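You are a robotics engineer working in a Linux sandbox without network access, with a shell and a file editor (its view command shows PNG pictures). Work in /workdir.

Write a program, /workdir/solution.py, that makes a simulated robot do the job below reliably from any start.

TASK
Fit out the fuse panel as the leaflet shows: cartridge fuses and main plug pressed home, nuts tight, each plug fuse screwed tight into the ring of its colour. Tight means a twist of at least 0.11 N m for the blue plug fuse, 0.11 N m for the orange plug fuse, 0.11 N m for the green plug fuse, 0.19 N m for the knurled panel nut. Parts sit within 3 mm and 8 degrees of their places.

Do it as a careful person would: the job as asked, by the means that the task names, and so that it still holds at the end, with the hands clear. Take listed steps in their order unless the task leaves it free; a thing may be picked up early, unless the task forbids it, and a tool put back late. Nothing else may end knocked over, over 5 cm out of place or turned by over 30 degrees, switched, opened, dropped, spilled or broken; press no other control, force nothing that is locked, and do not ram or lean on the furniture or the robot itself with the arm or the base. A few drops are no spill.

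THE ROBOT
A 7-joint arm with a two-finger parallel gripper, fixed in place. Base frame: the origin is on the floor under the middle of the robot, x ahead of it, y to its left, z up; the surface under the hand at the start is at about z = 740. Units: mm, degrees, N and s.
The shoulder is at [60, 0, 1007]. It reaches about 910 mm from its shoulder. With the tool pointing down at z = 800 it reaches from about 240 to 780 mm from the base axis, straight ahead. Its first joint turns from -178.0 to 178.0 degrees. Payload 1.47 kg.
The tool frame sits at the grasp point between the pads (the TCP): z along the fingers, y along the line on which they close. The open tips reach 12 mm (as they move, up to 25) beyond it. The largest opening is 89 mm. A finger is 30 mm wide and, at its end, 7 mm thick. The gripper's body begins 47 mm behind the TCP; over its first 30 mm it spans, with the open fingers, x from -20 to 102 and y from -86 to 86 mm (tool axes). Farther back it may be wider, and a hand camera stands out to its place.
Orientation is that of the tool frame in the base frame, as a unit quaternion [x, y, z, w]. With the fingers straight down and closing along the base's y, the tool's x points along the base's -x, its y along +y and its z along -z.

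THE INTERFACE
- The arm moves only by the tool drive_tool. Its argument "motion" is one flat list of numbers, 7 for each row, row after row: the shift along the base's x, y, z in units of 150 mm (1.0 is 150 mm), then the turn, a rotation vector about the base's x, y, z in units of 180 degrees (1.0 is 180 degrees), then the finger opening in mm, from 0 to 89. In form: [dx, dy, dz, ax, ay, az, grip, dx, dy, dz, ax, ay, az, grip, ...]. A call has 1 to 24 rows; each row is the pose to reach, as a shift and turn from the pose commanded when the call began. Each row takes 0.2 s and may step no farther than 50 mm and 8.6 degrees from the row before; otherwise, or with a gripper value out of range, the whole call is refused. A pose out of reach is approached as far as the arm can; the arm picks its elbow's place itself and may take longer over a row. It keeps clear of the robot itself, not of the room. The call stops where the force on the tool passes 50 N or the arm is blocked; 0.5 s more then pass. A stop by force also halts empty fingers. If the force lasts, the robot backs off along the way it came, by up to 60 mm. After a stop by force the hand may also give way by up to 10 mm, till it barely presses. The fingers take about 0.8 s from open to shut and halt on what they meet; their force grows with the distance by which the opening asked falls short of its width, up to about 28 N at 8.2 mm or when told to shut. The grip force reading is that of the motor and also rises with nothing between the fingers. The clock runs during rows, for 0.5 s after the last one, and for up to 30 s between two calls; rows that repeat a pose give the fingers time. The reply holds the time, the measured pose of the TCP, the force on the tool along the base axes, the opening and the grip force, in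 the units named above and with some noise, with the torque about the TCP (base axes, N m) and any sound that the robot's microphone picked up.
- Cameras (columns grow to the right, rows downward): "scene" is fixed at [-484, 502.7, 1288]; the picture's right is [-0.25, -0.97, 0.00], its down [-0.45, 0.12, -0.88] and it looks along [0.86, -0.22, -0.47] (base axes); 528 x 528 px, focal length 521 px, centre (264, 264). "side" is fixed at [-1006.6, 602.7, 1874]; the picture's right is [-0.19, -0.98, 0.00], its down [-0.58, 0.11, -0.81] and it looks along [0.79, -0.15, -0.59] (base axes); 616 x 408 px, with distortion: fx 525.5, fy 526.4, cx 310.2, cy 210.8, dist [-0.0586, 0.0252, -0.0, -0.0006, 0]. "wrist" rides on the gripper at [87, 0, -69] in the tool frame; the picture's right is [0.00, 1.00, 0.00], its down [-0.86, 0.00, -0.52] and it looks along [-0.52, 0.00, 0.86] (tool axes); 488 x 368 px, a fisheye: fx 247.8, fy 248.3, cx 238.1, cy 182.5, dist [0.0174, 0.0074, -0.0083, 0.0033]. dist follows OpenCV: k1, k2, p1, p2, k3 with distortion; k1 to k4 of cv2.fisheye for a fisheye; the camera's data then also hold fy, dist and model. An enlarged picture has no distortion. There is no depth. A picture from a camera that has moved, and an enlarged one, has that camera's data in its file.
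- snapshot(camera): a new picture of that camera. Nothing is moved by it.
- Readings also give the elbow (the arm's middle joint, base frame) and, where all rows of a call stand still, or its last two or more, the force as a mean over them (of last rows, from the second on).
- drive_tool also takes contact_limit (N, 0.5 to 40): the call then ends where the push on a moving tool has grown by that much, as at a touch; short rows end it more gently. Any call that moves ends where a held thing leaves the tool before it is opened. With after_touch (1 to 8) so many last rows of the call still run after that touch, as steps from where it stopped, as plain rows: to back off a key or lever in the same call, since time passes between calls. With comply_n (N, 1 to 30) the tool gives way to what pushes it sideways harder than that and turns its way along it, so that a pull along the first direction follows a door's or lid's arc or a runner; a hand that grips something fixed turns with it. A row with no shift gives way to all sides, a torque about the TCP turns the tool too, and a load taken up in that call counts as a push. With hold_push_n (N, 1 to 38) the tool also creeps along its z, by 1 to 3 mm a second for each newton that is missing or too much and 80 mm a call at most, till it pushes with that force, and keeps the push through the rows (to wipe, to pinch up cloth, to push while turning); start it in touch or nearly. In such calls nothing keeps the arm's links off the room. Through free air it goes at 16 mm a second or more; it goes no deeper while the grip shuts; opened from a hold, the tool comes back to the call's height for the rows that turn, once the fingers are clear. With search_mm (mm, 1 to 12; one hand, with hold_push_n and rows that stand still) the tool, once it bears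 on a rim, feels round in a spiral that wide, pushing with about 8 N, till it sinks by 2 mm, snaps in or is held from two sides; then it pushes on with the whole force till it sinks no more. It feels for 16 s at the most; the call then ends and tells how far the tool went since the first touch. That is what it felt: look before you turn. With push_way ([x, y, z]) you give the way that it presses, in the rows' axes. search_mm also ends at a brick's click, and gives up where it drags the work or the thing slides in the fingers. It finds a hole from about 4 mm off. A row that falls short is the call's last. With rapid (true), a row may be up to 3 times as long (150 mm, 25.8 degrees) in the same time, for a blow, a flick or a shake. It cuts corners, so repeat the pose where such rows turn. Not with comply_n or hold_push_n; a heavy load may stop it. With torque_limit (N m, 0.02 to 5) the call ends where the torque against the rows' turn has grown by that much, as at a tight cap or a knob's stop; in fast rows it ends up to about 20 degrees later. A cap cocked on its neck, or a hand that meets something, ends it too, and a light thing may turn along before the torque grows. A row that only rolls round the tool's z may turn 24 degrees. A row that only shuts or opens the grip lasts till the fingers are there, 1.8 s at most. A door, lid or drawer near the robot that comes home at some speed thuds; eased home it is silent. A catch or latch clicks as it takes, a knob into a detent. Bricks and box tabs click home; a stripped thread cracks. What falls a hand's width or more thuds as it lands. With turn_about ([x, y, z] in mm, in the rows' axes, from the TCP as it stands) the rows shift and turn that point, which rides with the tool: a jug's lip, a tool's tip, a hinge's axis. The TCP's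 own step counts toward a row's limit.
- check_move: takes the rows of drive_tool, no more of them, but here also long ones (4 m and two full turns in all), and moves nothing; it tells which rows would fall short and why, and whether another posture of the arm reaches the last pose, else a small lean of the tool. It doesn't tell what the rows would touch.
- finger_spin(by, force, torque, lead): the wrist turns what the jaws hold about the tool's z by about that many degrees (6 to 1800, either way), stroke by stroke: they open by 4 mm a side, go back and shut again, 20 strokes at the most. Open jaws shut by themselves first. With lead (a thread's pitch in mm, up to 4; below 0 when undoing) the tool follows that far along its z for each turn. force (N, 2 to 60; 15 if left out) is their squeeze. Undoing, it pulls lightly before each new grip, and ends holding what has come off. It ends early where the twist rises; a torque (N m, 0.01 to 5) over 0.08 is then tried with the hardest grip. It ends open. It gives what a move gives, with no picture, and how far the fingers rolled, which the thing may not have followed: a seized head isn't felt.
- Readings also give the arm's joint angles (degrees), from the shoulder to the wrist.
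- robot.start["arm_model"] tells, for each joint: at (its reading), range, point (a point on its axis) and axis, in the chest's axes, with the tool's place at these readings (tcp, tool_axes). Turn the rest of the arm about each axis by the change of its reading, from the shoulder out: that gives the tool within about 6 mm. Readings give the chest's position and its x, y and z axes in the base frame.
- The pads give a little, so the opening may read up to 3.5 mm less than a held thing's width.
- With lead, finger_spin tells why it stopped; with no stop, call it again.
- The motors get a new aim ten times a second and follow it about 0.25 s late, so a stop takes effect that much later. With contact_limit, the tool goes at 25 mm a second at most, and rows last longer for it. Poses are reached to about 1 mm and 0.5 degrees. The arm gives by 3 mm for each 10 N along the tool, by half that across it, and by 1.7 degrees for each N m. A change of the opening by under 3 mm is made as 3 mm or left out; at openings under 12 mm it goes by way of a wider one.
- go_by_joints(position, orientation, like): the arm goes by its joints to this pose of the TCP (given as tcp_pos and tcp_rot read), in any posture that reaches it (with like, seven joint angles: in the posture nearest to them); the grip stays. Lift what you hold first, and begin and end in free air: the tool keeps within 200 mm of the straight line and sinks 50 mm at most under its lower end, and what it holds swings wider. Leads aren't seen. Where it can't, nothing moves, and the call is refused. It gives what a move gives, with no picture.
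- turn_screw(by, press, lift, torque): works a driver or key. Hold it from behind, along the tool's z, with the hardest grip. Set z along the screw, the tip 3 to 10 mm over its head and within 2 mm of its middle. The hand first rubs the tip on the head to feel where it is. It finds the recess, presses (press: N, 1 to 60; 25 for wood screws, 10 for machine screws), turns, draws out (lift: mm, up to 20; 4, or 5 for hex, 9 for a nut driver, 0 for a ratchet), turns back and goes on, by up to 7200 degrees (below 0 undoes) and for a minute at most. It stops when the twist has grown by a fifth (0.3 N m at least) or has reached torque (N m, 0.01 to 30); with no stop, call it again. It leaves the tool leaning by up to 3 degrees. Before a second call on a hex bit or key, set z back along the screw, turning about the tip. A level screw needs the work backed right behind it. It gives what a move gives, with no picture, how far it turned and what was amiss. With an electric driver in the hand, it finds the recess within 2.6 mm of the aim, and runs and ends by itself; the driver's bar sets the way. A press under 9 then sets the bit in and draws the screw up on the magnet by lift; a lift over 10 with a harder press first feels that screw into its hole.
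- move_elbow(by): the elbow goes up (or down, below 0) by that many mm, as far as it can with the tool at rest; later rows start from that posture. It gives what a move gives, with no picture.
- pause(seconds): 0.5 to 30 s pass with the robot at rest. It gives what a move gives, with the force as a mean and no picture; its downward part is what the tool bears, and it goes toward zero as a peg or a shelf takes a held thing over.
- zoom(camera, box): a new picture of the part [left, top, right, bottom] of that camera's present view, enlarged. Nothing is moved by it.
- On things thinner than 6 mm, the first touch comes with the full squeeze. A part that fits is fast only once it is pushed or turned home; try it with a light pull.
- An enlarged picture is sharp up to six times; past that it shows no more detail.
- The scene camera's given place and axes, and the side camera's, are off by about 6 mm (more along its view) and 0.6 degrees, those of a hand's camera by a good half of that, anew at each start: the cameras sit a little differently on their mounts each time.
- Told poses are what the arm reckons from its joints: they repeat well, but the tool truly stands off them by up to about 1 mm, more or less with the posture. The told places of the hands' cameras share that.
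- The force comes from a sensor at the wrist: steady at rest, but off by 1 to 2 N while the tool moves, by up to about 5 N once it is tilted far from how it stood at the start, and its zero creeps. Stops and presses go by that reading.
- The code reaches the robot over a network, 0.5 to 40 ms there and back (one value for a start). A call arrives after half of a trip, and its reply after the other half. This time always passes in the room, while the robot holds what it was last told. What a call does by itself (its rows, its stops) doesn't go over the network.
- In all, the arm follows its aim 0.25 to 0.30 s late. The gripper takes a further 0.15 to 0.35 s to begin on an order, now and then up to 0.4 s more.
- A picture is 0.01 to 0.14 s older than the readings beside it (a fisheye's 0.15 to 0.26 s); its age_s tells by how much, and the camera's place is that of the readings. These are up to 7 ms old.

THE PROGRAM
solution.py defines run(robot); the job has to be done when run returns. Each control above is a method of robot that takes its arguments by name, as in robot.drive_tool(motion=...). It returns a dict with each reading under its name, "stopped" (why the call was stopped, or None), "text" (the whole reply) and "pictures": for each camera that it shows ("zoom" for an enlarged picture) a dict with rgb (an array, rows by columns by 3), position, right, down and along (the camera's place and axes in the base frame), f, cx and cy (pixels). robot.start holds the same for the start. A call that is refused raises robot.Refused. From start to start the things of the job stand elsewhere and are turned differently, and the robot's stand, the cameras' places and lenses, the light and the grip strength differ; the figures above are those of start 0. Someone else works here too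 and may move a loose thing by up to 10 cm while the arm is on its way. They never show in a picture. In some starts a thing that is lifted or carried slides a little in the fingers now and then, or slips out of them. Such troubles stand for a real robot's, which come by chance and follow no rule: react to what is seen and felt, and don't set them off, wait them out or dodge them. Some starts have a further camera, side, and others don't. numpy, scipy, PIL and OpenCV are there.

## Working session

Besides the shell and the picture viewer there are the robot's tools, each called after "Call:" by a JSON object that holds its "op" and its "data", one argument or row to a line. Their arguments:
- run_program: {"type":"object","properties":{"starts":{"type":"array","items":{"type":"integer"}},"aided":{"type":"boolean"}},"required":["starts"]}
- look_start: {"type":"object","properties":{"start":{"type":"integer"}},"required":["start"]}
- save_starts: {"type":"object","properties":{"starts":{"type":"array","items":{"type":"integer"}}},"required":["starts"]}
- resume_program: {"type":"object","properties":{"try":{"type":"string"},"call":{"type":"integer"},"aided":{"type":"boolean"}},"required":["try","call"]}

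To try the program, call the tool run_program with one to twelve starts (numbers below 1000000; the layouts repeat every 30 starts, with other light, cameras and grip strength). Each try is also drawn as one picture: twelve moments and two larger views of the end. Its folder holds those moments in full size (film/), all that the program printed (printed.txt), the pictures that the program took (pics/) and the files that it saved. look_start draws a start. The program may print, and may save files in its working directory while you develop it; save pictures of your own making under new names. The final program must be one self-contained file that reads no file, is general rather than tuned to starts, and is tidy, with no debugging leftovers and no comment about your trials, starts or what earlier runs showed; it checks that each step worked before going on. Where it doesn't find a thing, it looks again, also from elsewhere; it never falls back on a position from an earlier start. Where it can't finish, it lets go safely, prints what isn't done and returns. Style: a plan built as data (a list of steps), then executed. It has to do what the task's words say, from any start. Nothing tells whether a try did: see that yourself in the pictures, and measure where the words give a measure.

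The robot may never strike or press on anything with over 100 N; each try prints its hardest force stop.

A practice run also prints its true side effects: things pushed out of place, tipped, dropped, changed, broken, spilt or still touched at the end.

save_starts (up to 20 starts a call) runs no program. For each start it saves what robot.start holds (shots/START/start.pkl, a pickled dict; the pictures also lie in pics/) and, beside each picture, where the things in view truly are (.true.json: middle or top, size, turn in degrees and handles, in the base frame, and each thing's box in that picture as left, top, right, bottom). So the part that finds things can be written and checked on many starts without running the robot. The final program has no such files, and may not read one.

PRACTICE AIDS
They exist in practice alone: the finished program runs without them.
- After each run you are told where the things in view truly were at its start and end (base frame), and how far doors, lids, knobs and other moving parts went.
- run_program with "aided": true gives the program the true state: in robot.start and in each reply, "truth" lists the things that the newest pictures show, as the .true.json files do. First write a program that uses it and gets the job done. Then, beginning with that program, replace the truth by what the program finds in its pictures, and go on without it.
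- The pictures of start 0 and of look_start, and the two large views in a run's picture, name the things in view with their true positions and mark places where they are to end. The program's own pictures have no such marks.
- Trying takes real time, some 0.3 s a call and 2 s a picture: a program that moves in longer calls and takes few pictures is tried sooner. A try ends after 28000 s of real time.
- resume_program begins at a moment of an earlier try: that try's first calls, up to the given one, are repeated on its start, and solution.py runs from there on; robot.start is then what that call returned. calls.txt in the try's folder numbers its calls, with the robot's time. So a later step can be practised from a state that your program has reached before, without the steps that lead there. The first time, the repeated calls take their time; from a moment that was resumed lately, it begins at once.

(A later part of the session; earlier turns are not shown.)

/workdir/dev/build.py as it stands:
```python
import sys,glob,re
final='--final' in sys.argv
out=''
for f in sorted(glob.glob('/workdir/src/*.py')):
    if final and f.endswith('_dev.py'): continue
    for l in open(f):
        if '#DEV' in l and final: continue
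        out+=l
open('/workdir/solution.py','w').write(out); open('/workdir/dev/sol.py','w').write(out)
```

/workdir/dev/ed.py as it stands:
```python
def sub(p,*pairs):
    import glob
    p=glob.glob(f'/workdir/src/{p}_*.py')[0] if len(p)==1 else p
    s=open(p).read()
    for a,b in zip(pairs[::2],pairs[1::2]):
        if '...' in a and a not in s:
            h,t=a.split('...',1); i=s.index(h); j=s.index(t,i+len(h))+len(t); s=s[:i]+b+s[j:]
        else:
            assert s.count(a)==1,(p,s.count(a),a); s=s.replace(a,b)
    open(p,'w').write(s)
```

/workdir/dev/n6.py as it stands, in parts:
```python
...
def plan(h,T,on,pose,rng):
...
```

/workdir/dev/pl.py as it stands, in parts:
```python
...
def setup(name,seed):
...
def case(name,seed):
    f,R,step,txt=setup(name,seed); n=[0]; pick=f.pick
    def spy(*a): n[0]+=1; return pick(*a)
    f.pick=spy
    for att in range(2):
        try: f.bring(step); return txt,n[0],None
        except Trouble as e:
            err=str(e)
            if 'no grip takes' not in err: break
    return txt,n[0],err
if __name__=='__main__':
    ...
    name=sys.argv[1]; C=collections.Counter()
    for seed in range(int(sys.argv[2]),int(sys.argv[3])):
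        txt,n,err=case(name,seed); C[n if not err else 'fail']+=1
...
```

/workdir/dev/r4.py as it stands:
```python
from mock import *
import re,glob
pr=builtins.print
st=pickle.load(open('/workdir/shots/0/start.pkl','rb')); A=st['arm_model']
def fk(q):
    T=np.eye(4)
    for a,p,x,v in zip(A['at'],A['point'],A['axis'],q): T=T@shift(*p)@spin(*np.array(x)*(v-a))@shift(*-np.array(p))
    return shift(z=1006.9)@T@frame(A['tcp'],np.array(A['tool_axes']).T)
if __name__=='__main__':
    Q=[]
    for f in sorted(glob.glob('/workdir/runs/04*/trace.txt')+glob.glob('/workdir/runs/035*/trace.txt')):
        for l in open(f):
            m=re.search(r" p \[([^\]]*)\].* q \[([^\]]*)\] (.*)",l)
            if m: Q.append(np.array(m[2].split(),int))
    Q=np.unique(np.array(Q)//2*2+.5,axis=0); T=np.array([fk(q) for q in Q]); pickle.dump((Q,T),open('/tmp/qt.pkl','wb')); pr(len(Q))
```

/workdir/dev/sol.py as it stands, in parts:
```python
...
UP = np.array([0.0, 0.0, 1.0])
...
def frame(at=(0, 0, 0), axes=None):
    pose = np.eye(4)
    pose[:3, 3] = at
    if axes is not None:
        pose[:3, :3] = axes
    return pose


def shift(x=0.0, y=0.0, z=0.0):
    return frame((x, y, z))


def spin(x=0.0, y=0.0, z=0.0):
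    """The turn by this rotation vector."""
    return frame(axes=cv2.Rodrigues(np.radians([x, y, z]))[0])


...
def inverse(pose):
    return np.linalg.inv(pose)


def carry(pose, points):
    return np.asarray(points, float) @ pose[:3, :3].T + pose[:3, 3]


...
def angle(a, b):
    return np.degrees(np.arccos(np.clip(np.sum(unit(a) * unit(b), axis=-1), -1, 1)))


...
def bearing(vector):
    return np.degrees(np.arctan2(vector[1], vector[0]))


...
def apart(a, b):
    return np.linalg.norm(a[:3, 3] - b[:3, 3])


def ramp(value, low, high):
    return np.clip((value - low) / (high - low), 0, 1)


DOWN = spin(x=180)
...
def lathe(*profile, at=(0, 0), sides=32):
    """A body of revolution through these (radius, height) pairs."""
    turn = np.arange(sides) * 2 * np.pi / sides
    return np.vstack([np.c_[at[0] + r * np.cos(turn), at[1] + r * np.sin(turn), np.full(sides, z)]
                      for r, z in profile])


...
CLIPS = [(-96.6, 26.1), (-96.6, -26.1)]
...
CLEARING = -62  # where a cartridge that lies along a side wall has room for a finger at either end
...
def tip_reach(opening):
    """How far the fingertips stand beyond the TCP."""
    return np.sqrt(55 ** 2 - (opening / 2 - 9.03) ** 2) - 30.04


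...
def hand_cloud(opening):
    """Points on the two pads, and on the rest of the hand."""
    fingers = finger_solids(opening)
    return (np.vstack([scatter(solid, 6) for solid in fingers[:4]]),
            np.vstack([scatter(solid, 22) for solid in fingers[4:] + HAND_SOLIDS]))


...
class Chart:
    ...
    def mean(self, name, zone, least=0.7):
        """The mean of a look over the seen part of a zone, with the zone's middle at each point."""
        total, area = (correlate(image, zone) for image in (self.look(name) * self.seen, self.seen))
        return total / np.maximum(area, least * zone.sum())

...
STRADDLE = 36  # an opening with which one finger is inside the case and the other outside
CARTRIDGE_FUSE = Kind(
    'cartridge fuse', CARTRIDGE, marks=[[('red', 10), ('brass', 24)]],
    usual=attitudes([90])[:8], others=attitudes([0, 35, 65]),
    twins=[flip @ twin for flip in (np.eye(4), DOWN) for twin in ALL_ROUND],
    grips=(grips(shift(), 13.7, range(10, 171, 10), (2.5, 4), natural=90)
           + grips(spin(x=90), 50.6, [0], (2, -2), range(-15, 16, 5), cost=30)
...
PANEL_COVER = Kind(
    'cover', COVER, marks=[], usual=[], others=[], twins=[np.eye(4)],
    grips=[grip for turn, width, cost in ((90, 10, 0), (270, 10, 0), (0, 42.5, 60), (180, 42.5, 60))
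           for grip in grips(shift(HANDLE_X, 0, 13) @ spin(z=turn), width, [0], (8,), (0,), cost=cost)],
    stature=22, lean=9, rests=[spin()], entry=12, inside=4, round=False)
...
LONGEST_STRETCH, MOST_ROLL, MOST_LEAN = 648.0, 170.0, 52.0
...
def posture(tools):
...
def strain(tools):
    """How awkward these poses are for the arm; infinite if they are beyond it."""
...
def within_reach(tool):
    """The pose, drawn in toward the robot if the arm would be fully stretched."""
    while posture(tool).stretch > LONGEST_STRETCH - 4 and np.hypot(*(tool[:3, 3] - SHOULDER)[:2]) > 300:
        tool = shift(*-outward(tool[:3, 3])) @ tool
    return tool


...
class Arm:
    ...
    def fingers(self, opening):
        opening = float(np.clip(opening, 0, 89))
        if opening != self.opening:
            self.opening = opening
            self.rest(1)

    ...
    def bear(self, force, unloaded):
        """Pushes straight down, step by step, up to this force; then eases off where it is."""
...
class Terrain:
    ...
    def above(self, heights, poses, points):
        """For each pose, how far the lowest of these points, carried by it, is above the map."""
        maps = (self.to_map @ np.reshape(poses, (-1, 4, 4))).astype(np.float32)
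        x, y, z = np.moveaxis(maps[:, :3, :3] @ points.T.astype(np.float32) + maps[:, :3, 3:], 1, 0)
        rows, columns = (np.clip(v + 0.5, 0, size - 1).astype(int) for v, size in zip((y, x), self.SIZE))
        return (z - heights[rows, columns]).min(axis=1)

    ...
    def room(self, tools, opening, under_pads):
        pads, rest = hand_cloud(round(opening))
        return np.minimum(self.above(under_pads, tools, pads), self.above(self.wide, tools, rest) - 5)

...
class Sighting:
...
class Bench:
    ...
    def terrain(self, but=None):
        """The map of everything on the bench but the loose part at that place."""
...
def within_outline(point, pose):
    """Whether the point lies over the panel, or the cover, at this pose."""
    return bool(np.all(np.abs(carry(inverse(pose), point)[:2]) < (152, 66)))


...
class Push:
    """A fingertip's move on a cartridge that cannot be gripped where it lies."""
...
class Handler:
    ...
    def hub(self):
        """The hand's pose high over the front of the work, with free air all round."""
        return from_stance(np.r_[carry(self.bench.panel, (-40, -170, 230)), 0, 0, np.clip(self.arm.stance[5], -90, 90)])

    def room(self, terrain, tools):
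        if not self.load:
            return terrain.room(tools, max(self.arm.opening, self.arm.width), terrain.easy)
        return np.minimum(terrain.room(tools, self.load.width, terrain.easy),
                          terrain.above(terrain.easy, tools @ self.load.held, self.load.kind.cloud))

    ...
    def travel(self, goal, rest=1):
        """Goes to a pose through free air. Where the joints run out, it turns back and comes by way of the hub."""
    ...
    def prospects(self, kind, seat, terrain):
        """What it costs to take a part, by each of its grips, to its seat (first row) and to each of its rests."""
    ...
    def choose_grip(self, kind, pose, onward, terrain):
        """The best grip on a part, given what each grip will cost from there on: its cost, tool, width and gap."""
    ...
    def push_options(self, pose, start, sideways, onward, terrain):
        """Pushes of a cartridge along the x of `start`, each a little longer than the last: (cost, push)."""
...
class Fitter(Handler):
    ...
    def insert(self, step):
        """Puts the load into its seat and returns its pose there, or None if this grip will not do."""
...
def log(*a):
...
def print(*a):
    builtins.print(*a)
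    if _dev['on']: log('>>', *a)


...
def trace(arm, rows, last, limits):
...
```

```bash
cd /workdir/dev; cat > /tmp/t2.py <<'EOF'
import sys; sys.path.insert(0,'/workdir/dev')
from r4 import *
for f in sorted(glob.glob('/workdir/runs/0[234]*/trace.txt')):
    Q=[]
    for l in open(f):
        m=re.search(r"^ *([0-9.]+) .* p \[([^\]]*)\].* q \[([^\]]*)\] (.*)",l)
        if m: Q.append((float(m[1]),np.array(m[3].split(),int)))
    for (t,a),(u,b) in zip(Q,Q[1:]):
        if min(a[5],b[5])>14 or np.abs(a-b).max()<25: continue
        pa,pb=posture(fk(a)),posture(fk(b))
        if pa.bend<10 and pb.bend>15 or (abs(b[4])>70 and abs(a[4])<=70):
            pr(f[14:25],t,a,f'b{pa.bend:.0f} s{pa.sideways:.0f} r{pa.roll:.0f}','->',b,f'b{pb.bend:.0f} s{pb.sideways:.0f} r{pb.roll:.0f}','FLIP' if abs(b[4])>70 else '')
EOF
python3 /tmp/t2.py | sed -e 's/  */ /g' -e 's/\[ /[/g' | tail -60
```

```text
042_start56 1279.7 [78 23 7 122 -20 6 -58] b5 s1 r-74 -> [78 45 11 72 -8 64 -52] b64 s1 r-56 
042_start57 768.0 [25 42 -22 83 20 44 -63] b42 s0 r-52 -> [3 34 14 108 72 -12 -44] b-12 s0 r26 FLIP
042_start57 773.9 [3 34 14 108 72 -12 -44] b-12 s0 r26 -> [17 46 -11 74 3 50 -126] b50 s5 r-126 
042_start57 876.1 [-28 24 34 137 34 -24 -19] b-22 s0 r17 -> [18 35 -19 92 1 53 -101] b52 s10 r-103 
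042_start57 974.8 [-10 28 19 127 34 -18 -12] b-17 s0 r22 -> [0 38 6 87 -14 48 -121] b47 s6 r-131 
042_start57 1141.4 [12 38 53 140 -18 -14 145] b-23 s20 r143 -> [39 30 42 104 -24 56 151] b52 s0 r135 
042_start58 409.7 [98 70 -43 76 14 6 41] b-3 s21 r39 -> [120 28 -35 87 -9 48 51] b44 s20 r46 
042_start58 796.1 [2 34 32 115 65 -20 -49] b-15 s0 r20 -> [26 52 -9 61 9 68 -122] b68 s1 r-118 
042_start59 121.4 [26 10 -2 140 1 -1 -38] b-1 s0 r-37 -> [19 27 4 103 -2 50 -66] b50 s0 r-67 
042_start59 802.4 [-14 30 -20 112 35 12 -21] b9 s0 r5 -> [-32 41 -1 81 -8 50 -136] b49 s7 r-142 
042_start59 904.5 [28 12 8 139 -26 0 -39] b-1 s1 r-60 -> [17 29 25 101 -14 53 -84] b52 s1 r-93 
043_start80 391.8 [46 22 5 127 -19 1 -52] b0 s0 r-68 -> [42 39 13 86 -11 55 -63] b54 s1 r-70 
043_start80 716.9 [-33 22 6 137 5 -21 6] b-21 s0 r11 -> [-21 29 -1 103 -25 39 -107] b34 s15 r-128 
043_start81 673.2 [4 20 6 140 5 -22 4] b-22 s0 r9 -> [18 26 -3 107 -23 38 -107] b34 s14 r-126 
043_start81 1038.3 [17 31 9 101 0 77 9] b77 s5 r11 -> [-5 19 41 128 122 13 -149] b-32 s18 r-34 FLIP
043_start82 446.8 [61 15 -1 137 0 -2 -60] b-2 s0 r-60 -> [58 31 2 97 -2 53 -72] b53 s1 r-73 
043_start82 790.5 [26 38 -25 91 22 41 -87] b39 s0 r-74 -> [15 32 -2 105 110 -5 -79] b-14 s0 r24 FLIP
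043_start82 798.4 [15 32 -2 105 110 -5 -79] b-14 s0 r24 -> [160 33 -131 136 27 70 1] b64 s1 r25 
043_start82 862.9 [-6 20 4 128 -10 3 -12] b3 s0 r-20 -> [-31 28 30 115 -36 23 -109] b18 s1 r-135 
043_start83 1004.0 [96 32 -24 142 -27 -47 19] b-43 s6 r-13 -> [46 40 48 92 -33 63 3] b57 s0 r-17 
043_start84 205.0 [41 11 16 138 -19 2 74] b1 s0 r59 -> [46 27 15 102 -2 49 110] b49 s5 r110 
043_start84 474.7 [64 26 2 121 -9 4 -45] b4 s0 r-52 -> [62 47 8 71 -7 63 -56] b63 s0 r-60 
043_start84 589.4 [43 10 -5 136 8 5 51] b5 s0 r57 -> [39 27 -8 102 4 51 49] b51 s1 r51 
043_start84 602.3 [44 3 -10 146 10 2 65] b2 s1 r73 -> [52 -17 -27 136 6 30 -26] b29 s9 r-22 
043_start84 625.4 [24 10 12 136 -9 4 64] b4 s0 r57 -> [21 27 12 102 -7 51 56] b51 s0 r51 
043_start84 638.4 [21 3 11 146 -1 1 74] b1 s0 r73 -> [25 -11 6 132 17 29 -26] b27 s6 r-14 
043_start84 662.2 [48 10 -9 136 11 5 48] b5 s0 r57 -> [42 27 -12 102 7 51 47] b51 s0 r52 
043_start84 675.2 [48 3 -13 145 12 2 62] b2 s1 r72 -> [54 -26 -34 142 -3 32 -24] b30 s11 r-26 
043_start84 698.8 [28 10 8 136 -6 4 62] b4 s0 r57 -> [24 27 8 102 -5 51 55] b51 s0 r52 
043_start84 712.4 [26 3 6 146 0 1 73] b1 s0 r73 -> [30 -16 -5 136 18 31 -34] b29 s9 r-21 
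043_start84 736.8 [12 10 23 136 -19 5 72] b4 s0 r57 -> [10 29 26 102 -16 52 62] b51 s0 r51 
043_start84 750.4 [1 3 30 146 -8 1 79] b1 s0 r73 -> [3 -12 27 132 26 31 -33] b27 s7 r-14 
043_start84 776.3 [32 10 4 136 -2 5 58] b5 s0 r57 -> [29 27 4 102 -2 51 53] b51 s0 r52 
043_start84 789.1 [27 3 7 146 6 1 68] b1 s1 r73 -> [35 -23 -16 141 14 33 -37] b30 s12 r-27 
043_start84 851.1 [11 10 24 135 -19 6 71] b5 s0 r56 -> [9 29 27 102 -16 52 62] b51 s0 r52 
043_start84 864.8 [3 3 28 146 -9 2 79] b2 s0 r72 -> [4 -12 26 132 25 31 -32] b28 s7 r-14 
043_start84 890.8 [51 10 -12 136 15 5 45] b5 s0 r57 -> [46 28 -16 102 9 51 46] b51 s0 r52 
043_start84 904.2 [53 3 -18 146 14 2 61] b2 s1 r72 -> [58 -28 -38 142 -7 32 -21] b30 s12 r-26 
043_start84 928.1 [20 10 15 136 -11 4 66] b4 s1 r58 -> [18 28 15 102 -9 52 58] b52 s0 r52 
043_start84 941.3 [13 3 19 146 -1 2 73] b2 s1 r72 -> [18 -16 5 136 23 33 -38] b30 s9 r-22 
043_start84 968.4 [40 10 -3 136 6 5 52] b5 s0 r57 -> [37 27 -6 102 3 52 50] b52 s0 r52 
043_start84 980.3 [42 3 -8 146 8 2 66] b2 s1 r72 -> [57 -8 2 126 0 63 72] b63 s0 r72 
043_start85 442.7 [86 30 -7 127 -9 -19 -30] b-19 s0 r-40 -> [72 49 11 70 -8 61 -47] b61 s1 r-51 
043_start85 905.5 [54 -8 -45 157 63 8 -88] b-4 s13 r-31 -> [58 6 -47 150 89 15 -109] b-10 s13 r-31 FLIP
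043_start85 934.3 [38 24 23 132 92 -43 -175] b-15 s23 r-89 -> [-33 43 91 94 128 -58 -162] b29 s9 r-21 FLIP
043_start85 966.6 [25 6 10 143 -4 2 59] b2 s0 r56 -> [21 16 9 115 -3 49 52] b49 s0 r50 
043_start86 242.7 [92 17 -25 146 -6 -14 16] b-14 s4 r8 -> [66 12 0 129 0 24 6] b24 s0 r6 
043_start86 938.7 [11 30 16 121 37 -16 -17] b-15 s0 r20 -> [20 53 3 58 -3 69 -106] b69 s0 r-107 
043_start87 321.4 [73 18 -21 124 25 9 -68] b8 s0 r-49 -> [90 7 -22 131 4 42 -55] b42 s0 r-52 
043_start87 775.3 [31 44 -30 83 27 45 -67] b42 s1 r-52 -> [24 35 -11 104 94 -1 -57] b-12 s0 r26 FLIP
043_start87 780.6 [24 35 -11 104 94 -1 -57] b-12 s0 r26 -> [134 8 -98 117 9 64 20] b63 s0 r27 
043_start87 884.7 [-26 24 32 137 34 -24 -18] b-22 s0 r17 -> [6 28 -6 103 -5 40 -126] b40 s6 r-131 
043_start87 982.3 [-16 30 29 123 50 -20 -31] b-17 s0 r21 -> [29 42 -26 86 -2 49 -106] b47 s18 r-112 
043_start87 1129.2 [88 27 -6 138 10 -29 -1] b-29 s4 r7 -> [113 34 -17 124 75 -22 -176] b-21 s18 r-112 FLIP
043_start88 416.1 [89 36 -9 127 -17 -33 13] b-32 s3 r-6 -> [66 34 23 99 -21 36 0] b34 s0 r-13 
043_start88 769.0 [31 29 -10 112 19 10 6] b9 s0 r20 -> [12 54 16 58 -13 71 -122] b70 s1 r-127 
043_start89 560.0 [-22 28 -11 113 22 10 -12] b9 s0 r5 -> [-40 41 11 81 -17 51 -131] b49 s6 r-142 
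043_start89 666.6 [-30 14 -8 136 22 0 1] b-1 s0 r19 -> [-34 30 -3 97 -10 54 -80] b53 s10 r-89 
043_start89 971.7 [21 12 14 138 -35 1 -32] b-1 s1 r-61 -> [10 31 34 101 -21 54 -80] b51 s0 r-94 
044_start87 1137.6 [95 33 2 122 76 -31 -88] b-21 s18 r-16 -> [4 42 64 79 142 -81 -175] b63 s0 r-23 FLIP
```

```bash
cd /workdir; cat > /tmp/e2.py <<'EOF'
import sys; sys.path.insert(0,'/workdir/dev')
from ed import sub
sub('e', '''            + 30 * ramp(stretch, 590, LONGEST_STRETCH) ** 2...cost, np.inf)''', '''            + 30 * ramp(stretch, 590, LONGEST_STRETCH) ** 2 + 30 * ramp(stretch, 330, 220)
            + ramp(bend, 15, 0) * (5 + 100 * ramp(sideways, 5, 16)) + 20 * ramp(bend, 0, -30))
    spare_roll = MOST_ROLL - np.abs(roll) - sideways - 70 * ramp(bend, 25, 0)
    able = (stretch < LONGEST_STRETCH) & (stretch > 210) & (lean < MOST_LEAN) & (spare_roll > 0)
    return np.where(able, cost, np.inf)''')
EOF
python3 /tmp/e2.py; python3 dev/build.py; cd dev; (timeout 560 python3 pl.py nut 0 70 > /tmp/p_nut.txt 2>&1 &) ; timeout 560 python3 pl.py fuse 0 100 > /tmp/p_fuse.txt 2>&1; cat /tmp/p_nut.txt /tmp/p_fuse.txt
```

```text
nut seed 23 panel 463,421 nut 2 att [47.  0.  0.] at [172. -49.] z10 r 610 picks 1 the nut cannot be gripped where it lies
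nut seed 30 panel 675,20 nut 1 att [90.  0.  0.] at [111. 125.] z12 r 806 picks 1 the nut cannot be gripped where it lies
nut seed 31 panel 525,70 nut 2 att [90.  0.  0.] at [ 392. -118.] z12 r 519 picks 1 the nut cannot be gripped where it lies
nut seed 46 panel 463,491 nut 2 att [180.   0.   0.] at [184.  73.] z7 r 765 picks 1 the nut cannot be gripped where it lies
fuse seed 11 panel 675,20 plug fuse 1 att [78.  0.  0.] at [388.  12.] z15 r 779 picks 1 the blue plug fuse cannot be gripped where it lies
fuse seed 31 panel 525,70 plug fuse 4 att [180.   0.   0.] at [ 395. -118.] z18 r 521 picks 1 the blue plug fuse cannot be gripped where it lies
fuse seed 38 panel 499,385 plug fuse 2 att [78.  0.  0.] at [182.  58.] z15 r 732 picks 1 the blue plug fuse cannot be gripped where it lies
fuse seed 50 panel 569,385 plug fuse 4 att [180.   0.   0.] at [ 375. -234.] z18 r 670 picks 1 the blue plug fuse cannot be gripped where it lies
fuse seed 74 panel 534,279 plug fuse 4 att [180.   0.   0.] at [391.  10.] z18 r 817 picks 1 the blue plug fuse cannot be gripped where it lies
fuse seed 75 panel 499,315 plug fuse 1 att [180.   0.   0.] at [ 369. -235.] z18 r 604 picks 1 the blue plug fuse cannot be gripped where it lies
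fuse {3: 26, 1: 43, 2: 25, 'fail': 6}
```

```bash
cd /workdir; cat > /tmp/e3.py <<'EOF'
import sys; sys.path.insert(0,'/workdir/dev')
from ed import sub
sub('d', '''@cache
def pushes(sideways):...return tuple(map(np.array, zip(*made)))
''', '''class Touches(NamedTuple):
    """Ways to move a part along x with a fingertip."""
    tools: np.ndarray
    openings: np.ndarray
    costs: np.ndarray
    presses: np.ndarray  # whether the tip bears down as it goes
    core: np.ndarray  # the points of the part that need free way
    ways: range  # how far the part may be moved
    gearing: int  # by how many times the tip has to go farther than the part


@cache
def cartridge_touches(sideways):
    """Lengthwise, the tip hooks over the rear end, the steeper and farther the surer, or at a pinch rubs on the top.

    Sideways, it lies flat on the middle and rolls the cartridge.
    """
    hooks = [(0, reach) for reach in ((10, 18, 25) if sideways else (-3, -15, -27))]
    hooks += [] if sideways else itertools.product((16, 25, 35, 45), (3, 5, 8, 12))
    made = []
    for (slope, reach), roll, yaw, side in itertools.product(hooks, (-10, 0, 10), (0, 180), (-1, 0, 1)):
        opening = STRADDLE * abs(side)
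        touch = spin(x=roll) @ shift(z=7) @ spin(y=-slope) @ shift(15 - reach, side * (opening / 2 + 3.5))
        cost = abs(roll) + (2000 / slope + 150 / reach if slope else 100.0 if sideways else 300.0)
        made.append((touch @ spin(z=yaw) @ DOWN @ shift(z=-tip_reach(opening)), opening, cost, True))
    core = lathe(*[(5, along) for along in np.linspace(-23.5, 23.5, 13)], sides=8)
    return Touches(*map(np.array, zip(*made)), core, range(0, 17 if sideways else 101, 4), 1 + sideways)


def plain_touches(kind, pose):
    """The shut fingertips shove a part at this pose from behind, or at a pinch rub on its top."""
    points = carry(pose, kind.points)
    (rear, _, bottom), top = points.min(axis=0), points[:, 2].max()
    crown = points[points[:, 2] > top - 1].mean(axis=0)
    made = []
    for lean, heading, yaw in itertools.product((0, 22, 44), range(0, 360, 45), range(0, 360, 90)):
        tool = spin(z=heading) @ spin(y=lean) @ spin(z=yaw - heading) @ DOWN
        pads = carry(tool, hand_cloud(0)[0])
        heights = pads[:, 2] - pads[:, 2].min()
        tip, front = pads[heights < 1].mean(axis=0), pads[heights < top - bottom, 0].max()
        made += [(shift(rear - 4 - front, -tip[1], bottom + 5 - tip[2]) @ tool, 0, lean, False),
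                 (shift(*crown - tip) @ tool, 0, 150.0 + 2 * lean, True)]
    return Touches(*map(np.array, zip(*made)), 0.6 * kind.cloud, range(0, 97, 12), 1)
''',
"CARTRIDGE_CORE = lathe(*[(5, along) for along in np.linspace(-23.5, 23.5, 13)], sides=8)\n", "")
sub('g', '''    """A fingertip's move on a cartridge that cannot be gripped where it lies."""
    start: np.ndarray
    tool: np.ndarray
    opening: float
    step: np.ndarray
    end: np.ndarray  # where it should leave the cartridge''', '''    """A fingertip's move on a part that cannot be gripped where it lies."""
    start: np.ndarray
    tool: np.ndarray
    opening: float
    presses: bool
    step: np.ndarray
    end: np.ndarray  # where it should leave the part''',
'    def push_options(self...    def draw_out(self, push):', '''    def push_options(self, kind, pose, start, touches, onward, terrain):
        """Pushes of a part along the x of `start`, each a little longer than the last: (cost, push)."""
        tools, openings = touches.tools, touches.openings
        repeats = sum(apart(start, past) < 8 and past[:3, 0] @ start[:3, 0] > 0.7 for past in self.past_pushes)
        cost, ratings = touches.costs + 300 * repeats, [self.POOR_GRIP]
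        lowest = min(0, terrain.above(terrain.bare, pose, touches.core)[0]) - 1
        for way in touches.ways:
            step = start[:3, 0] * way * touches.gearing
            passing, place = shift(*step) @ start @ tools, shift(*start[:3, 0] * way) @ pose
            awkward = strain(passing) + strain(shift(z=30) @ passing)
            for opening in set(openings):
                tight = terrain.room(passing, opening, terrain.tight) < 0.8
                caught = terrain.room(passing, opening, terrain.bare) < 0.8
                cost = cost + (openings == opening) * np.where(caught | np.isinf(awkward), 1e6, 8 * tight)
            blocked = terrain.above(terrain.bare, place, touches.core)[0] < lowest
            if cost.min() > 1e6 or (blocked and way > 8):
                return
            if way >= 8:
                grip = np.inf if blocked else self.choose_grip(kind, place, onward, terrain)[0]
                ratings.append(min(grip, self.POOR_GRIP))
                best = np.argmin(cost + awkward / 2)
                yield (np.mean(ratings[-2:]) + 100 * blocked + cost[best] / 2,
                       Push(start, start @ tools[best], openings[best], touches.presses[best], step, place[:3, 3]))

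    def pushes_in_case(self, pose, onward, terrain):
        """The pushes of a cartridge in the case, rated by how near they take it to a place with room round it."""
        panel = self.bench.panel
        ends = carry(inverse(panel) @ pose, ((0, 0, -25), (0, 0, 25)))
        along_wall = 40 < abs(ends[:, 1].mean()) < 60 and np.ptp(ends[:, 0]) > 40
        goal = carry(panel, (CLEARING, ends[:, 1].mean(), 0) if along_wall else (CLIPS[0][0], 0, 0))
        axis = pose[:3, 2] if not along_wall else panel[:3, 0] * np.sign(panel[:3, 0] @ pose[:3, 2])
        for turn, along in ((0, -25), (180, 25), (90, 0), (270, 0)):
            start = shift(*carry(pose, (0, 0, along))) @ spin(z=bearing(axis) + turn)
            touches = cartridge_touches(sideways=along == 0)
            for cost, push in self.push_options(CARTRIDGE_FUSE, pose, start, touches, onward, terrain):
                yield cost + 6 * np.hypot(*(push.end - goal)[:2]), push

    def pushes_in_open(self, kind, pose, onward, terrain):
        """The pushes of a part to all sides; none if it is sunk in a holder."""
        foot = shift(*pose[:2, 3], carry(pose, kind.points)[:, 2].min())
        if terrain.above(terrain.bare, foot, np.zeros((1, 3)))[0] < -4:
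            return
        for turn in range(0, 360, 15):
            start = frame(pose[:3, 3], self.bench.panel[:3, :3]) @ spin(z=turn)
            touches = plain_touches(kind, inverse(start) @ pose)
            for cost, push in self.push_options(kind, pose, start, touches, onward, terrain):
                yield cost + 0.2 * np.linalg.norm(push.step), push

    def choose_push(self, kind, pose, grip_cost, onward, terrain):
        """The best push for a part that cannot well be gripped as it lies; else None."""
        options = []
        if kind is CARTRIDGE_FUSE and within_outline(pose[:3, 3], self.bench.panel):
            if grip_cost > self.POOR_GRIP:
                options = self.pushes_in_case(pose, onward, terrain)
        elif kind is not PANEL_COVER:
            if np.isinf(grip_cost) or sum(apart(tool, pose) < 45 for tool in self.bad_grips) > 2:
                options = self.pushes_in_open(kind, pose, onward, terrain)
        return min(options, key=lambda option: option[0], default=(0, None))[1]

    def draw_out(self, push):''',
'''            arm.reach(shift(*push.step - 2 * UP) @ arm.bear(1, unloaded), 3, contact_limit=9)
''', '''            set_on = shift(z=-2) @ arm.bear(1, unloaded) if push.presses else tool
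            arm.reach(shift(*push.step) @ set_on, 3, contact_limit=9)
''',
'''        doubtful = kind is CARTRIDGE_FUSE and cost > self.POOR_GRIP
        push = self.choose_push(pose, prospects.min(axis=0), terrain) if doubtful else None
''', '''        push = self.choose_push(kind, pose, cost, prospects.min(axis=0), terrain)
''',
'''        sunk = np.clip(''', '''        for flat in (self.bench.panel, self.bench.panel @ DOWN):
            if kind.round and angle(pose[:3, 2], flat[:3, 2]) < 5:
                pose = frame(point, flat[:3, :3])
        sunk = np.clip(''',
"log('draw out', push.opening,", "log('draw out', push.opening, push.presses,")
EOF
python3 /tmp/e3.py; python3 dev/build.py; cd dev; grep -ln "choose_push\|pushes(" *.py; python3 - <<'EOF'
s=open('pl.py').read()
s=s.replace("""    f.pick=spy
    for att in range(2):""","""    f.pick=spy
    def draw(push):
        p=R.parts[0]; p[1]=shift(*push.end-p[1][:3,3])@p[1]; f.past_pushes.append(push.start); f.bench.sightings=[Sighting(p[0],push.end,1)]; n[0]+=10
        f.arm.fingers(push.opening); f.travel(within_reach(shift(z=45)@push.tool))
        builtins.print('   push',seed,push.presses,(f.bench.panel[:3,:3].T@push.step).round(),'lean',posture(push.tool).lean.round(),flush=True)
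    f.draw_out=draw
    for att in range(4):""").replace("if 'no grip takes' not in err: break","if 'no grip takes' not in err and n[0]<10: break")
s=s.replace("for seed in range(int(sys.argv[2]),int(sys.argv[3])):","for seed in (range(int(sys.argv[2]),int(sys.argv[3])) if ',' not in sys.argv[2] else eval(sys.argv[2])):")
open('pl.py','w').write(s)
EOF
(time timeout 560 python3 pl.py nut 23,30,31,46,59 > /tmp/p_nut.txt 2>&1 &) ; time timeout 560 python3 pl.py fuse 11,31,38,50,74,75 > /tmp/p_fuse.txt 2>&1; cat /tmp/p_nut.txt /tmp/p_fuse.txt
```

```text
n6.py
n7.py
n8.py
sol.py
   push 23 False [ -0. -96.   0.] lean 0.0
nut seed 23 panel 463,421 nut 2 att [47.  0.  0.] at [172. -49.] z10 r 610 picks 12 None
   push 30 True [ 83. -48.   0.] lean 22.0
nut seed 30 panel 675,20 nut 1 att [90.  0.  0.] at [111. 125.] z12 r 806 picks 14 None
   push 31 True [-34.  34.   0.] lean 44.0
nut seed 31 panel 525,70 nut 2 att [90.  0.  0.] at [ 392. -118.] z12 r 519 picks 13 None
   push 46 False [-0. 12.  0.] lean 0.0
   push 46 False [-0. 12.  0.] lean 0.0
   push 46 False [-8.  8.  0.] lean 22.0
   push 46 False [-12.   0.   0.] lean 44.0
nut seed 46 panel 463,491 nut 2 att [180.   0.   0.] at [184.  73.] z7 r 765 picks 44 the nut cannot be gripped where it lies
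   push 11 True [-84.   0.   0.] lean 44.0
fuse seed 11 panel 675,20 plug fuse 1 att [78.  0.  0.] at [388.  12.] z15 r 779 picks 13 None
   push 31 False [8. 8. 0.] lean 44.0
fuse seed 31 panel 525,70 plug fuse 4 att [180.   0.   0.] at [ 395. -118.] z18 r 521 picks 14 the blue plug fuse cannot be gripped where it lies
   push 38 False [ 42. -42.   0.] lean 22.0
fuse seed 38 panel 499,385 plug fuse 2 att [78.  0.  0.] at [182.  58.] z15 r 732 picks 12 None
   push 74 False [12.  0.  0.] lean 22.0
fuse seed 74 panel 534,279 plug fuse 4 att [180.   0.   0.] at [391.  10.] z18 r 817 picks 14 the blue plug fuse cannot be gripped where it lies
   push 75 False [12.  0.  0.] lean 0.0
   push 75 False [12.  0.  0.] lean 22.0
   push 75 False [12.  0.  0.] lean 22.0
fuse seed 75 panel 499,315 plug fuse 1 att [180.   0.   0.] at [ 369. -235.] z18 r 604 picks 34 the blue plug fuse cannot be gripped where it lies
fuse {13: 1, 'fail': 3, 12: 1, 3: 1}
real	1m0.104s
user	0m58.986s
sys	0m0.729s
```

```bash
cd /workdir/dev; cat > /tmp/t3.py <<'EOF'
import sys; sys.path.insert(0,'/workdir/dev')
from pl import *
pr=builtins.print
for name,seed in (('nut',46),('fuse',31),('fuse',74),('fuse',75)):
    f,R,step,txt=setup(name,seed); kind,pose=R.parts[0]; T=f.bench.terrain(but=pose[:3,3]); P=f.bench.panel
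    on=f.prospects(kind,P@step.seat,T).min(axis=0); pr(txt)
    for dy in (60,30,0,-30,-60,-120):
        pr(dy,[round(float(min(9999,f.choose_grip(kind,shift(*P[:3,:3]@(dx,dy,0))@pose,on,T)[0]))) for dx in (-120,-90,-60,-30,0,30)])
EOF
python3 /tmp/t3.py
```

```text
nut seed 46 panel 463,491 nut 2 att [180.   0.   0.] at [184.  73.] z7 r 765
60 [9999, 9999, 9999, 9999, 9999, 9999]
30 [9999, 9999, 9999, 9999, 9999, 9999]
0 [9999, 9999, 9999, 9999, 9999, 578]
-30 [9999, 9999, 9999, 9999, 9999, 584]
-60 [9999, 9999, 9999, 9999, 9999, 601]
-120 [9999, 9999, 9999, 9999, 9999, 9999]
fuse seed 31 panel 525,70 plug fuse 4 att [180.   0.   0.] at [ 395. -118.] z18 r 521
60 [9999, 9999, 621, 564, 9999, 9999]
30 [9999, 9999, 679, 565, 9999, 9999]
0 [9999, 9999, 689, 565, 9999, 9999]
-30 [9999, 571, 565, 565, 9999, 9999]
-60 [563, 564, 564, 565, 9999, 9999]
-120 [564, 564, 565, 9999, 9999, 9999]
fuse seed 74 panel 534,279 plug fuse 4 att [180.   0.   0.] at [391.  10.] z18 r 817
60 [567, 565, 563, 561, 9999, 9999]
30 [569, 567, 565, 564, 9999, 9999]
0 [690, 621, 568, 566, 9999, 9999]
-30 [9999, 9999, 641, 564, 9999, 9999]
-60 [9999, 9999, 675, 570, 9999, 9999]
-120 [9999, 9999, 691, 563, 9999, 9999]
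fuse seed 75 panel 499,315 plug fuse 1 att [180.   0.   0.] at [ 369. -235.] z18 r 604
60 [564, 567, 565, 565, 9999, 9999]
30 [564, 564, 565, 565, 9999, 9999]
0 [564, 564, 565, 565, 9999, 9999]
-30 [563, 564, 564, 564, 565, 9999]
-60 [561, 563, 563, 564, 9999, 9999]
-120 [562, 563, 563, 564, 9999, 9999]
```

```bash
cd /workdir; cat > /tmp/e4.py <<'EOF'
import sys; sys.path.insert(0,'/workdir/dev')
from ed import sub
sub('g', '''        cost, ratings = touches.costs + 300 * repeats, [self.POOR_GRIP]
''', '''        worst = self.POOR_GRIP * (1 if kind is CARTRIDGE_FUSE else 2)
        cost, ratings = touches.costs + 300 * repeats, [worst]
''', 'ratings.append(min(grip, self.POOR_GRIP))', 'ratings.append(min(grip, worst))',
'''                yield cost + 0.2 * np.linalg.norm(push.step), push''', '''                yield cost + 0.3 * np.linalg.norm(push.step) + 0.4 * np.hypot(*(push.end - middle)[:2]), push''',
'''        for turn in range(0, 360, 15):
            start = frame(''', '''        middle = self.hub()[:3, 3]
        for turn in range(0, 360, 15):
            start = frame(''',
'"""The pushes of a part to all sides; none if it is sunk in a holder."""', '"""The pushes of a part to all sides, best toward the middle of the bench; none if it is sunk in a holder."""')
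EOF
python3 /tmp/e4.py; python3 dev/build.py; cd dev; (time timeout 560 python3 pl.py nut 23,30,31,46,59 > /tmp/p_nut.txt 2>&1 ; python3 pl.py plug 15, >> /tmp/p_nut.txt 2>&1 &) ; time timeout 560 python3 pl.py fuse 11,31,38,50,74,75 > /tmp/p_fuse.txt 2>&1; cat /tmp/p_nut.txt /tmp/p_fuse.txt
```

```text
   push 23 False [ -0. -96.   0.] lean 0.0
nut seed 23 panel 463,421 nut 2 att [47.  0.  0.] at [172. -49.] z10 r 610 picks 12 None
   push 30 True [-70. -19.   0.] lean 22.0
nut seed 30 panel 675,20 nut 1 att [90.  0.  0.] at [111. 125.] z12 r 806 picks 14 None
   push 31 True [-34.  34.   0.] lean 44.0
nut seed 31 panel 525,70 nut 2 att [90.  0.  0.] at [ 392. -118.] z12 r 519 picks 13 None
   push 46 False [ 25. -25.   0.] lean 22.0
nut seed 46 panel 463,491 nut 2 att [180.   0.   0.] at [184.  73.] z7 r 765 picks 15 None
nut {12: 1, 14: 1, 13: 1, 15: 1, 4: 1}
   push 15 True [ 31. -18.   0.] lean 22.0
plug seed 15 panel 533,491 main plug att [ 0. 61.  0.] at [-222.   79.] z22 r 826 picks 13 None
plug {13: 1}
   push 11 True [-84.   0.   0.] lean 44.0
fuse seed 11 panel 675,20 plug fuse 1 att [78.  0.  0.] at [388.  12.] z15 r 779 picks 13 None
   push 31 True [-48.   0.   0.] lean 44.0
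fuse seed 31 panel 525,70 plug fuse 4 att [180.   0.   0.] at [ 395. -118.] z18 r 521 picks 14 None
   push 38 False [ 42. -42.   0.] lean 22.0
fuse seed 38 panel 499,385 plug fuse 2 att [78.  0.  0.] at [182.  58.] z15 r 732 picks 12 None
   push 74 True [-51. -51.   0.] lean 44.0
fuse seed 74 panel 534,279 plug fuse 4 att [180.   0.   0.] at [391.  10.] z18 r 817 picks 14 None
   push 75 False [ -0. -36.   0.] lean 22.0
fuse seed 75 panel 499,315 plug fuse 1 att [180.   0.   0.] at [ 369. -235.] z18 r 604 picks 14 None
fuse {13: 1, 14: 3, 12: 1, 3: 1}
real	0m47.195s
user	0m46.472s
sys	0m0.907s

real	0m43.220s
user	0m42.255s
sys	0m0.900s
```

```bash
cd /workdir; cat > /tmp/e5.py <<'EOF'
import sys; sys.path.insert(0,'/workdir/dev')
from ed import sub
sub('z', '''    if 'attempts' in plan''', '''    if 'push' in plan:
        choose_push, options, state = fitter.choose_push, fitter.push_options, dict(n=0)
        def spy_choose(kind, pose, cost, onward, terrain):
            if not drops and state['n'] < len(plan['push']) and kind is not PANEL_COVER:
                state['rub'] = plan['push'][state['n']]; state['n'] += 1; log('FORCED PUSH, true cost', cost); cost = np.inf
            else: state['rub'] = None
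            return choose_push(kind, pose, cost, onward, terrain)
        def spy_options(kind, pose, start, touches, *more):
            if state['rub'] is not None: touches = touches._replace(costs=touches.costs + 1e7 * (touches.presses != state['rub']))
            return options(kind, pose, start, touches, *more)
        fitter.choose_push, fitter.push_options = spy_choose, spy_options
    if 'attempts' in plan''')
EOF
python3 /tmp/e5.py; python3 dev/build.py; cat > dev/drops.json <<'EOF'
{"*":{"only":["cover","nut 2"],"push":[false,true],"attempts":7,"pick":[[["nut 2",179,-32,46,0]],[["nut 2",167,-20,50,0]],[["nut 2",60,82,48,0]],[["nut 2",176,-50,60,0]]]}}
EOF
```

```text
(no output)
```

Call:
{"op": "run_program", "data": {
  "starts": [84,85,86,87]
}}

```text
start 84: the program ran to its end; ended at 489 s after 282 calls; force stops 0; side effects: none; picture: runs/048_start84/film.png
truly, at the start (base frame, mm): panel cover middle [302.0, 344.0, 751.0], turned -39.0 degrees; cartridge fuse middle [180.0, 574.0, 761.0], turned -47.0 degrees; cartridge fuse middle [215.0, 606.0, 761.0], turned -47.0 degrees; knurled panel nut middle [322.0, 603.0, 752.0], turned -144.0 degrees; knurled panel nut middle [383.0, 661.0, 747.0], turned 18.0 degrees; blue plug fuse middle [642.0, 175.0, 758.0], turned -157.0 degrees; orange plug fuse middle [452.0, 192.0, 758.0], turned 47.0 degrees; green plug fuse middle [614.0, 335.0, 758.0], turned -155.0 degrees; blue plug fuse middle [499.0, 92.0, 758.0], turned 84.0 degrees; main plug middle [270.0, 743.0, 762.0], turned -101.0 degrees; drilled fuse block middle [552.0, 226.0, 751.0], turned -45.0 degrees; fuse panel middle [428.0, 456.0, 763.0], turned -45.0 degrees; fuse panel leaflet middle [646.0, 534.0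, 873.0], turned -44.0 degrees
truly, at the end (base frame, mm): panel cover middle [428.0, 457.0, 785.0], turned -45.0 degrees; cartridge fuse middle [180.0, 574.0, 761.0], turned -47.0 degrees; cartridge fuse middle [215.0, 606.0, 761.0], turned -47.0 degrees; knurled panel nut middle [322.0, 603.0, 752.0], turned -144.0 degrees; knurled panel nut middle [525.0, 359.0, 784.0], turned -129.0 degrees; blue plug fuse middle [642.0, 175.0, 758.0], turned -157.0 degrees; orange plug fuse middle [452.0, 192.0, 758.0], turned 47.0 degrees; green plug fuse middle [614.0, 335.0, 758.0], turned -155.0 degrees; blue plug fuse middle [499.0, 92.0, 758.0], turned 84.0 degrees; main plug middle [270.0, 743.0, 762.0], turned -101.0 degrees; fuse panel middle [428.0, 456.0, 763.0], turned -45.0 degrees; fuse parts board middle [201.0, 593.0, 752.0], turned -47.0 degrees; drilled fuse block middle [552.0, 226.0, 751.0], turned -45.0 degrees; fuse panel leaflet middle [646.0, 534.0, 873.0], turned -44.0 degrees
truly, parts that move: green mailer right inner wall turns from 90 (shut) to 0 (open) degrees: -0 at the start, -0 to -0 on the way, -0 at the end; green mailer right wall top turns from 90 (shut) to 0 (open) degrees: -0 at the start, -0 to -0 on the way, -0 at the end; green mailer right outer wall turns from 90 (shut) to 0 (open) degrees: -0 at the start, -0 to -0 on the way, -0 at the end; green mailer right front ear turns from 90 (shut) to 0 (open) degrees: -0 at the start, -0 to -0 on the way, -0 at the end; green mailer right back ear turns from 90 (shut) to 0 (open) degrees: 0 at the start, 0 to 0 on the way, 0 at the end
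done: cover
nut 2: test drop
nut 2: the nut cannot be gripped where it lies
nut 2: the nut cannot be gripped where it lies
done: nut 2

start 85: the program ran to its end; ended at 489 s after 278 calls; force stops 0; side effects: none; picture: runs/048_start85/film.png
truly, at the start (base frame, mm): panel cover middle [345.0, 314.0, 751.0], turned -44.0 degrees; cartridge fuse middle [218.0, 533.0, 761.0], turned -45.0 degrees; cartridge fuse middle [251.0, 567.0, 761.0], turned -45.0 degrees; knurled panel nut middle [350.0, 720.0, 747.0], turned 20.0 degrees; knurled panel nut middle [149.0, 415.0, 747.0], turned -126.0 degrees; blue plug fuse middle [652.0, 289.0, 758.0], turned 89.0 degrees; orange plug fuse middle [776.0, 240.0, 758.0], turned 106.0 degrees; green plug fuse middle [597.0, 15.0, 758.0], turned 156.0 degrees; blue plug fuse middle [491.0, 73.0, 755.0], turned 116.0 degrees; main plug middle [70.0, 546.0, 762.0], turned -170.0 degrees; fuse parts board middle [238.0, 554.0, 752.0], turned -45.0 degrees; fuse panel middle [463.0, 421.0, 763.0], turned -45.0 degrees
truly, at the end (base frame, mm): panel cover middle [464.0, 421.0, 785.0], turned -45.0 degrees; cartridge fuse middle [218.0, 533.0, 761.0], turned -45.0 degrees; cartridge fuse middle [251.0, 567.0, 761.0], turned -45.0 degrees; knurled panel nut middle [560.0, 324.0, 784.0], turned -57.0 degrees; knurled panel nut middle [567.0, 289.0, 747.0], turned 1.0 degrees; blue plug fuse middle [652.0, 289.0, 758.0], turned 89.0 degrees; orange plug fuse middle [776.0, 240.0, 758.0], turned 106.0 degrees; green plug fuse middle [597.0, 15.0, 758.0], turned 156.0 degrees; blue plug fuse middle [491.0, 73.0, 755.0], turned 116.0 degrees; main plug middle [70.0, 546.0, 762.0], turned -170.0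 degrees; fuse panel middle [463.0, 421.0, 763.0], turned -45.0 degrees; fuse parts board middle [238.0, 554.0, 752.0], turned -45.0 degrees; drilled fuse block middle [560.0, 163.0, 751.0], turned -56.0 degrees; fuse panel leaflet middle [625.0, 566.0, 873.0], turned -43.0 degrees
truly, parts that move: green mailer right inner wall turns from 90 (shut) to 0 (open) degrees: -0 at the start, -0 to -0 on the way, -0 at the end; green mailer right wall top turns from 90 (shut) to 0 (open) degrees: -0 at the start, -0 to -0 on the way, -0 at the end; green mailer right outer wall turns from 90 (shut) to 0 (open) degrees: -0 at the start, -0 to -0 on the way, -0 at the end; green mailer right front ear turns from 90 (shut) to 0 (open) degrees: -0 at the start, -0 to -0 on the way, -0 at the end; green mailer right back ear turns from 90 (shut) to 0 (open) degrees: 0 at the start, 0 to 0 on the way, 0 at the end; green mailer right lid wing turns from 90 (shut) to 0 (open) degrees: 0 at the start, 0 to 0 on the way, 0 at the end
done: cover
nut 2: test drop
nut 2: the nut cannot be gripped where it lies
nut 2: the nut cannot be gripped where it lies
done: nut 2

start 86: the program ran to its end; ended at 496 s after 264 calls; force stops 0; side effects: none; picture: runs/048_start86/film.png
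truly, at the start (base frame, mm): panel cover middle [365.0, 367.0, 751.0], turned -44.0 degrees; cartridge fuse middle [216.0, 601.0, 761.0], turned -47.0 degrees; cartridge fuse middle [251.0, 634.0, 761.0], turned -47.0 degrees; knurled panel nut middle [367.0, 645.0, 752.0], turned 39.0 degrees; knurled panel nut middle [337.0, 782.0, 747.0], turned -135.0 degrees; blue plug fuse middle [707.0, 239.0, 758.0], turned 10.0 degrees; orange plug fuse middle [655.0, 355.0, 758.0], turned 169.0 degrees; green plug fuse middle [583.0, 126.0, 758.0], turned 134.0 degrees; blue plug fuse middle [564.0, 67.0, 758.0], turned -22.0 degrees; main plug middle [111.0, 651.0, 762.0], turned -129.0 degrees; fuse panel middle [463.0, 491.0, 763.0], turned -45.0 degrees; drilled fuse block middle [587.0, 262.0, 751.0], turned -45.0 degrees; fuse panel leaflet middle [662.0, 623.0, 873.0], turned -59.0 degrees; fuse parts board middle [237.0, 621.0, 752.0], turned -47.0 degrees
truly, at the end (base frame, mm): panel cover middle [464.0, 491.0, 785.0], turned -45.0 degrees; cartridge fuse middle [216.0, 601.0, 761.0], turned -47.0 degrees; cartridge fuse middle [251.0, 634.0, 761.0], turned -47.0 degrees; knurled panel nut middle [367.0, 645.0, 752.0], turned 39.0 degrees; knurled panel nut middle [560.0, 394.0, 784.0], turned 22.0 degrees; blue plug fuse middle [707.0, 239.0, 758.0], turned 10.0 degrees; orange plug fuse middle [655.0, 355.0, 758.0], turned 169.0 degrees; green plug fuse middle [583.0, 126.0, 758.0], turned 134.0 degrees; blue plug fuse middle [564.0, 67.0, 758.0], turned -22.0 degrees; main plug middle [111.0, 651.0, 762.0], turned -129.0 degrees; fuse panel middle [463.0, 491.0, 763.0], turned -45.0 degrees; fuse parts board middle [237.0, 621.0, 752.0], turned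 -47.0 degrees; drilled fuse block middle [587.0, 262.0, 751.0], turned -45.0 degrees; fuse panel leaflet middle [662.0, 623.0, 873.0], turned -59.0 degrees
truly, parts that move: green mailer right inner wall turns from 90 (shut) to 0 (open) degrees: -0 at the start, -0 to -0 on the way, -0 at the end; green mailer right wall top turns from 90 (shut) to 0 (open) degrees: -0 at the start, -0 to -0 on the way, -0 at the end; green mailer right outer wall turns from 90 (shut) to 0 (open) degrees: -0 at the start, -0 to -0 on the way, -0 at the end; green mailer right front ear turns from 90 (shut) to 0 (open) degrees: -0 at the start, -0 to -0 on the way, -0 at the end; green mailer right lid wing turns from 90 (shut) to 0 (open) degrees: 0 at the start, 0 to 0 on the way, 0 at the end; green mailer right back ear turns from 90 (shut) to 0 (open) degrees: 0 at the start, 0 to 0 on the way, 0 at the end
done: cover
nut 2: there is no clear way
nut 2: the nut cannot be gripped where it lies
nut 2: the nut cannot be gripped where it lies
done: nut 2

start 87: the program ran to its end; ended at 776 s after 463 calls; force stops 0; side effects: none; picture: runs/048_start87/film.png
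truly, at the start (base frame, mm): panel cover middle [458.0, 249.0, 751.0], turned -39.0 degrees; cartridge fuse middle [329.0, 498.0, 761.0], turned -43.0 degrees; cartridge fuse middle [361.0, 533.0, 761.0], turned -43.0 degrees; knurled panel nut middle [232.0, 405.0, 747.0], turned 42.0 degrees; knurled panel nut middle [295.0, 659.0, 747.0], turned -20.0 degrees; blue plug fuse middle [725.0, 28.0, 758.0], turned 35.0 degrees; orange plug fuse middle [768.0, 91.0, 758.0], turned 92.0 degrees; green plug fuse middle [678.0, -17.0, 758.0], turned 155.0 degrees; blue plug fuse middle [745.0, 271.0, 758.0], turned -56.0 degrees; main plug middle [340.0, 649.0, 758.0], turned -53.0 degrees; fuse panel middle [569.0, 385.0, 763.0], turned -45.0 degrees; fuse parts board middle [349.0, 519.0, 752.0], turned -43.0 degrees; drilled fuse block middle [693.0, 156.0, 751.0], turned -45.0 degrees; fuse panel leaflet middle [741.0, 564.0, 873.0], turned -52.0 degrees
truly, at the end (base frame, mm): panel cover middle [570.0, 386.0, 785.0], turned -45.0 degrees; cartridge fuse middle [329.0, 498.0, 761.0], turned -43.0 degrees; cartridge fuse middle [361.0, 533.0, 761.0], turned -43.0 degrees; knurled panel nut middle [666.0, 288.0, 784.0], turned 156.0 degrees; knurled panel nut middle [295.0, 659.0, 747.0], turned -20.0 degrees; blue plug fuse middle [725.0, 28.0, 758.0], turned 35.0 degrees; orange plug fuse middle [768.0, 91.0, 758.0], turned 92.0 degrees; green plug fuse middle [678.0, -17.0, 758.0], turned 155.0 degrees; blue plug fuse middle [745.0, 271.0, 758.0], turned -56.0 degrees; main plug middle [340.0, 649.0, 758.0], turned -53.0 degrees; fuse panel middle [569.0, 385.0, 763.0], turned -45.0 degrees; fuse parts board middle [349.0, 519.0, 752.0], turned -43.0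 degrees; drilled fuse block middle [693.0, 156.0, 751.0], turned -45.0 degrees; fuse panel leaflet middle [741.0, 564.0, 873.0], turned -52.0 degrees
truly, parts that move: green mailer right inner wall turns from 90 (shut) to 0 (open) degrees: -0 at the start, -0 to -0 on the way, -0 at the end; green mailer right wall top turns from 90 (shut) to 0 (open) degrees: -0 at the start, -0 to -0 on the way, -0 at the end; green mailer right outer wall turns from 90 (shut) to 0 (open) degrees: -0 at the start, -0 to -0 on the way, -0 at the end; green mailer right front ear turns from 90 (shut) to 0 (open) degrees: -0 at the start, -0 to -0 on the way, -0 at the end; green mailer right back ear turns from 90 (shut) to 0 (open) degrees: 0 at the start, 0 to 0 on the way, 0 at the end
cover: the cover is no longer where it was
done: cover
nut 2: test drop
nut 2: the nut cannot be gripped where it lies
nut 2: the nut cannot be gripped where it lies
nut 2: the arm did not get there (stopped in row 13: the held thing left the tool; the commanded pose is now the measured one)
nut 2: no grip takes the nut to its seat
done: nut 2
```

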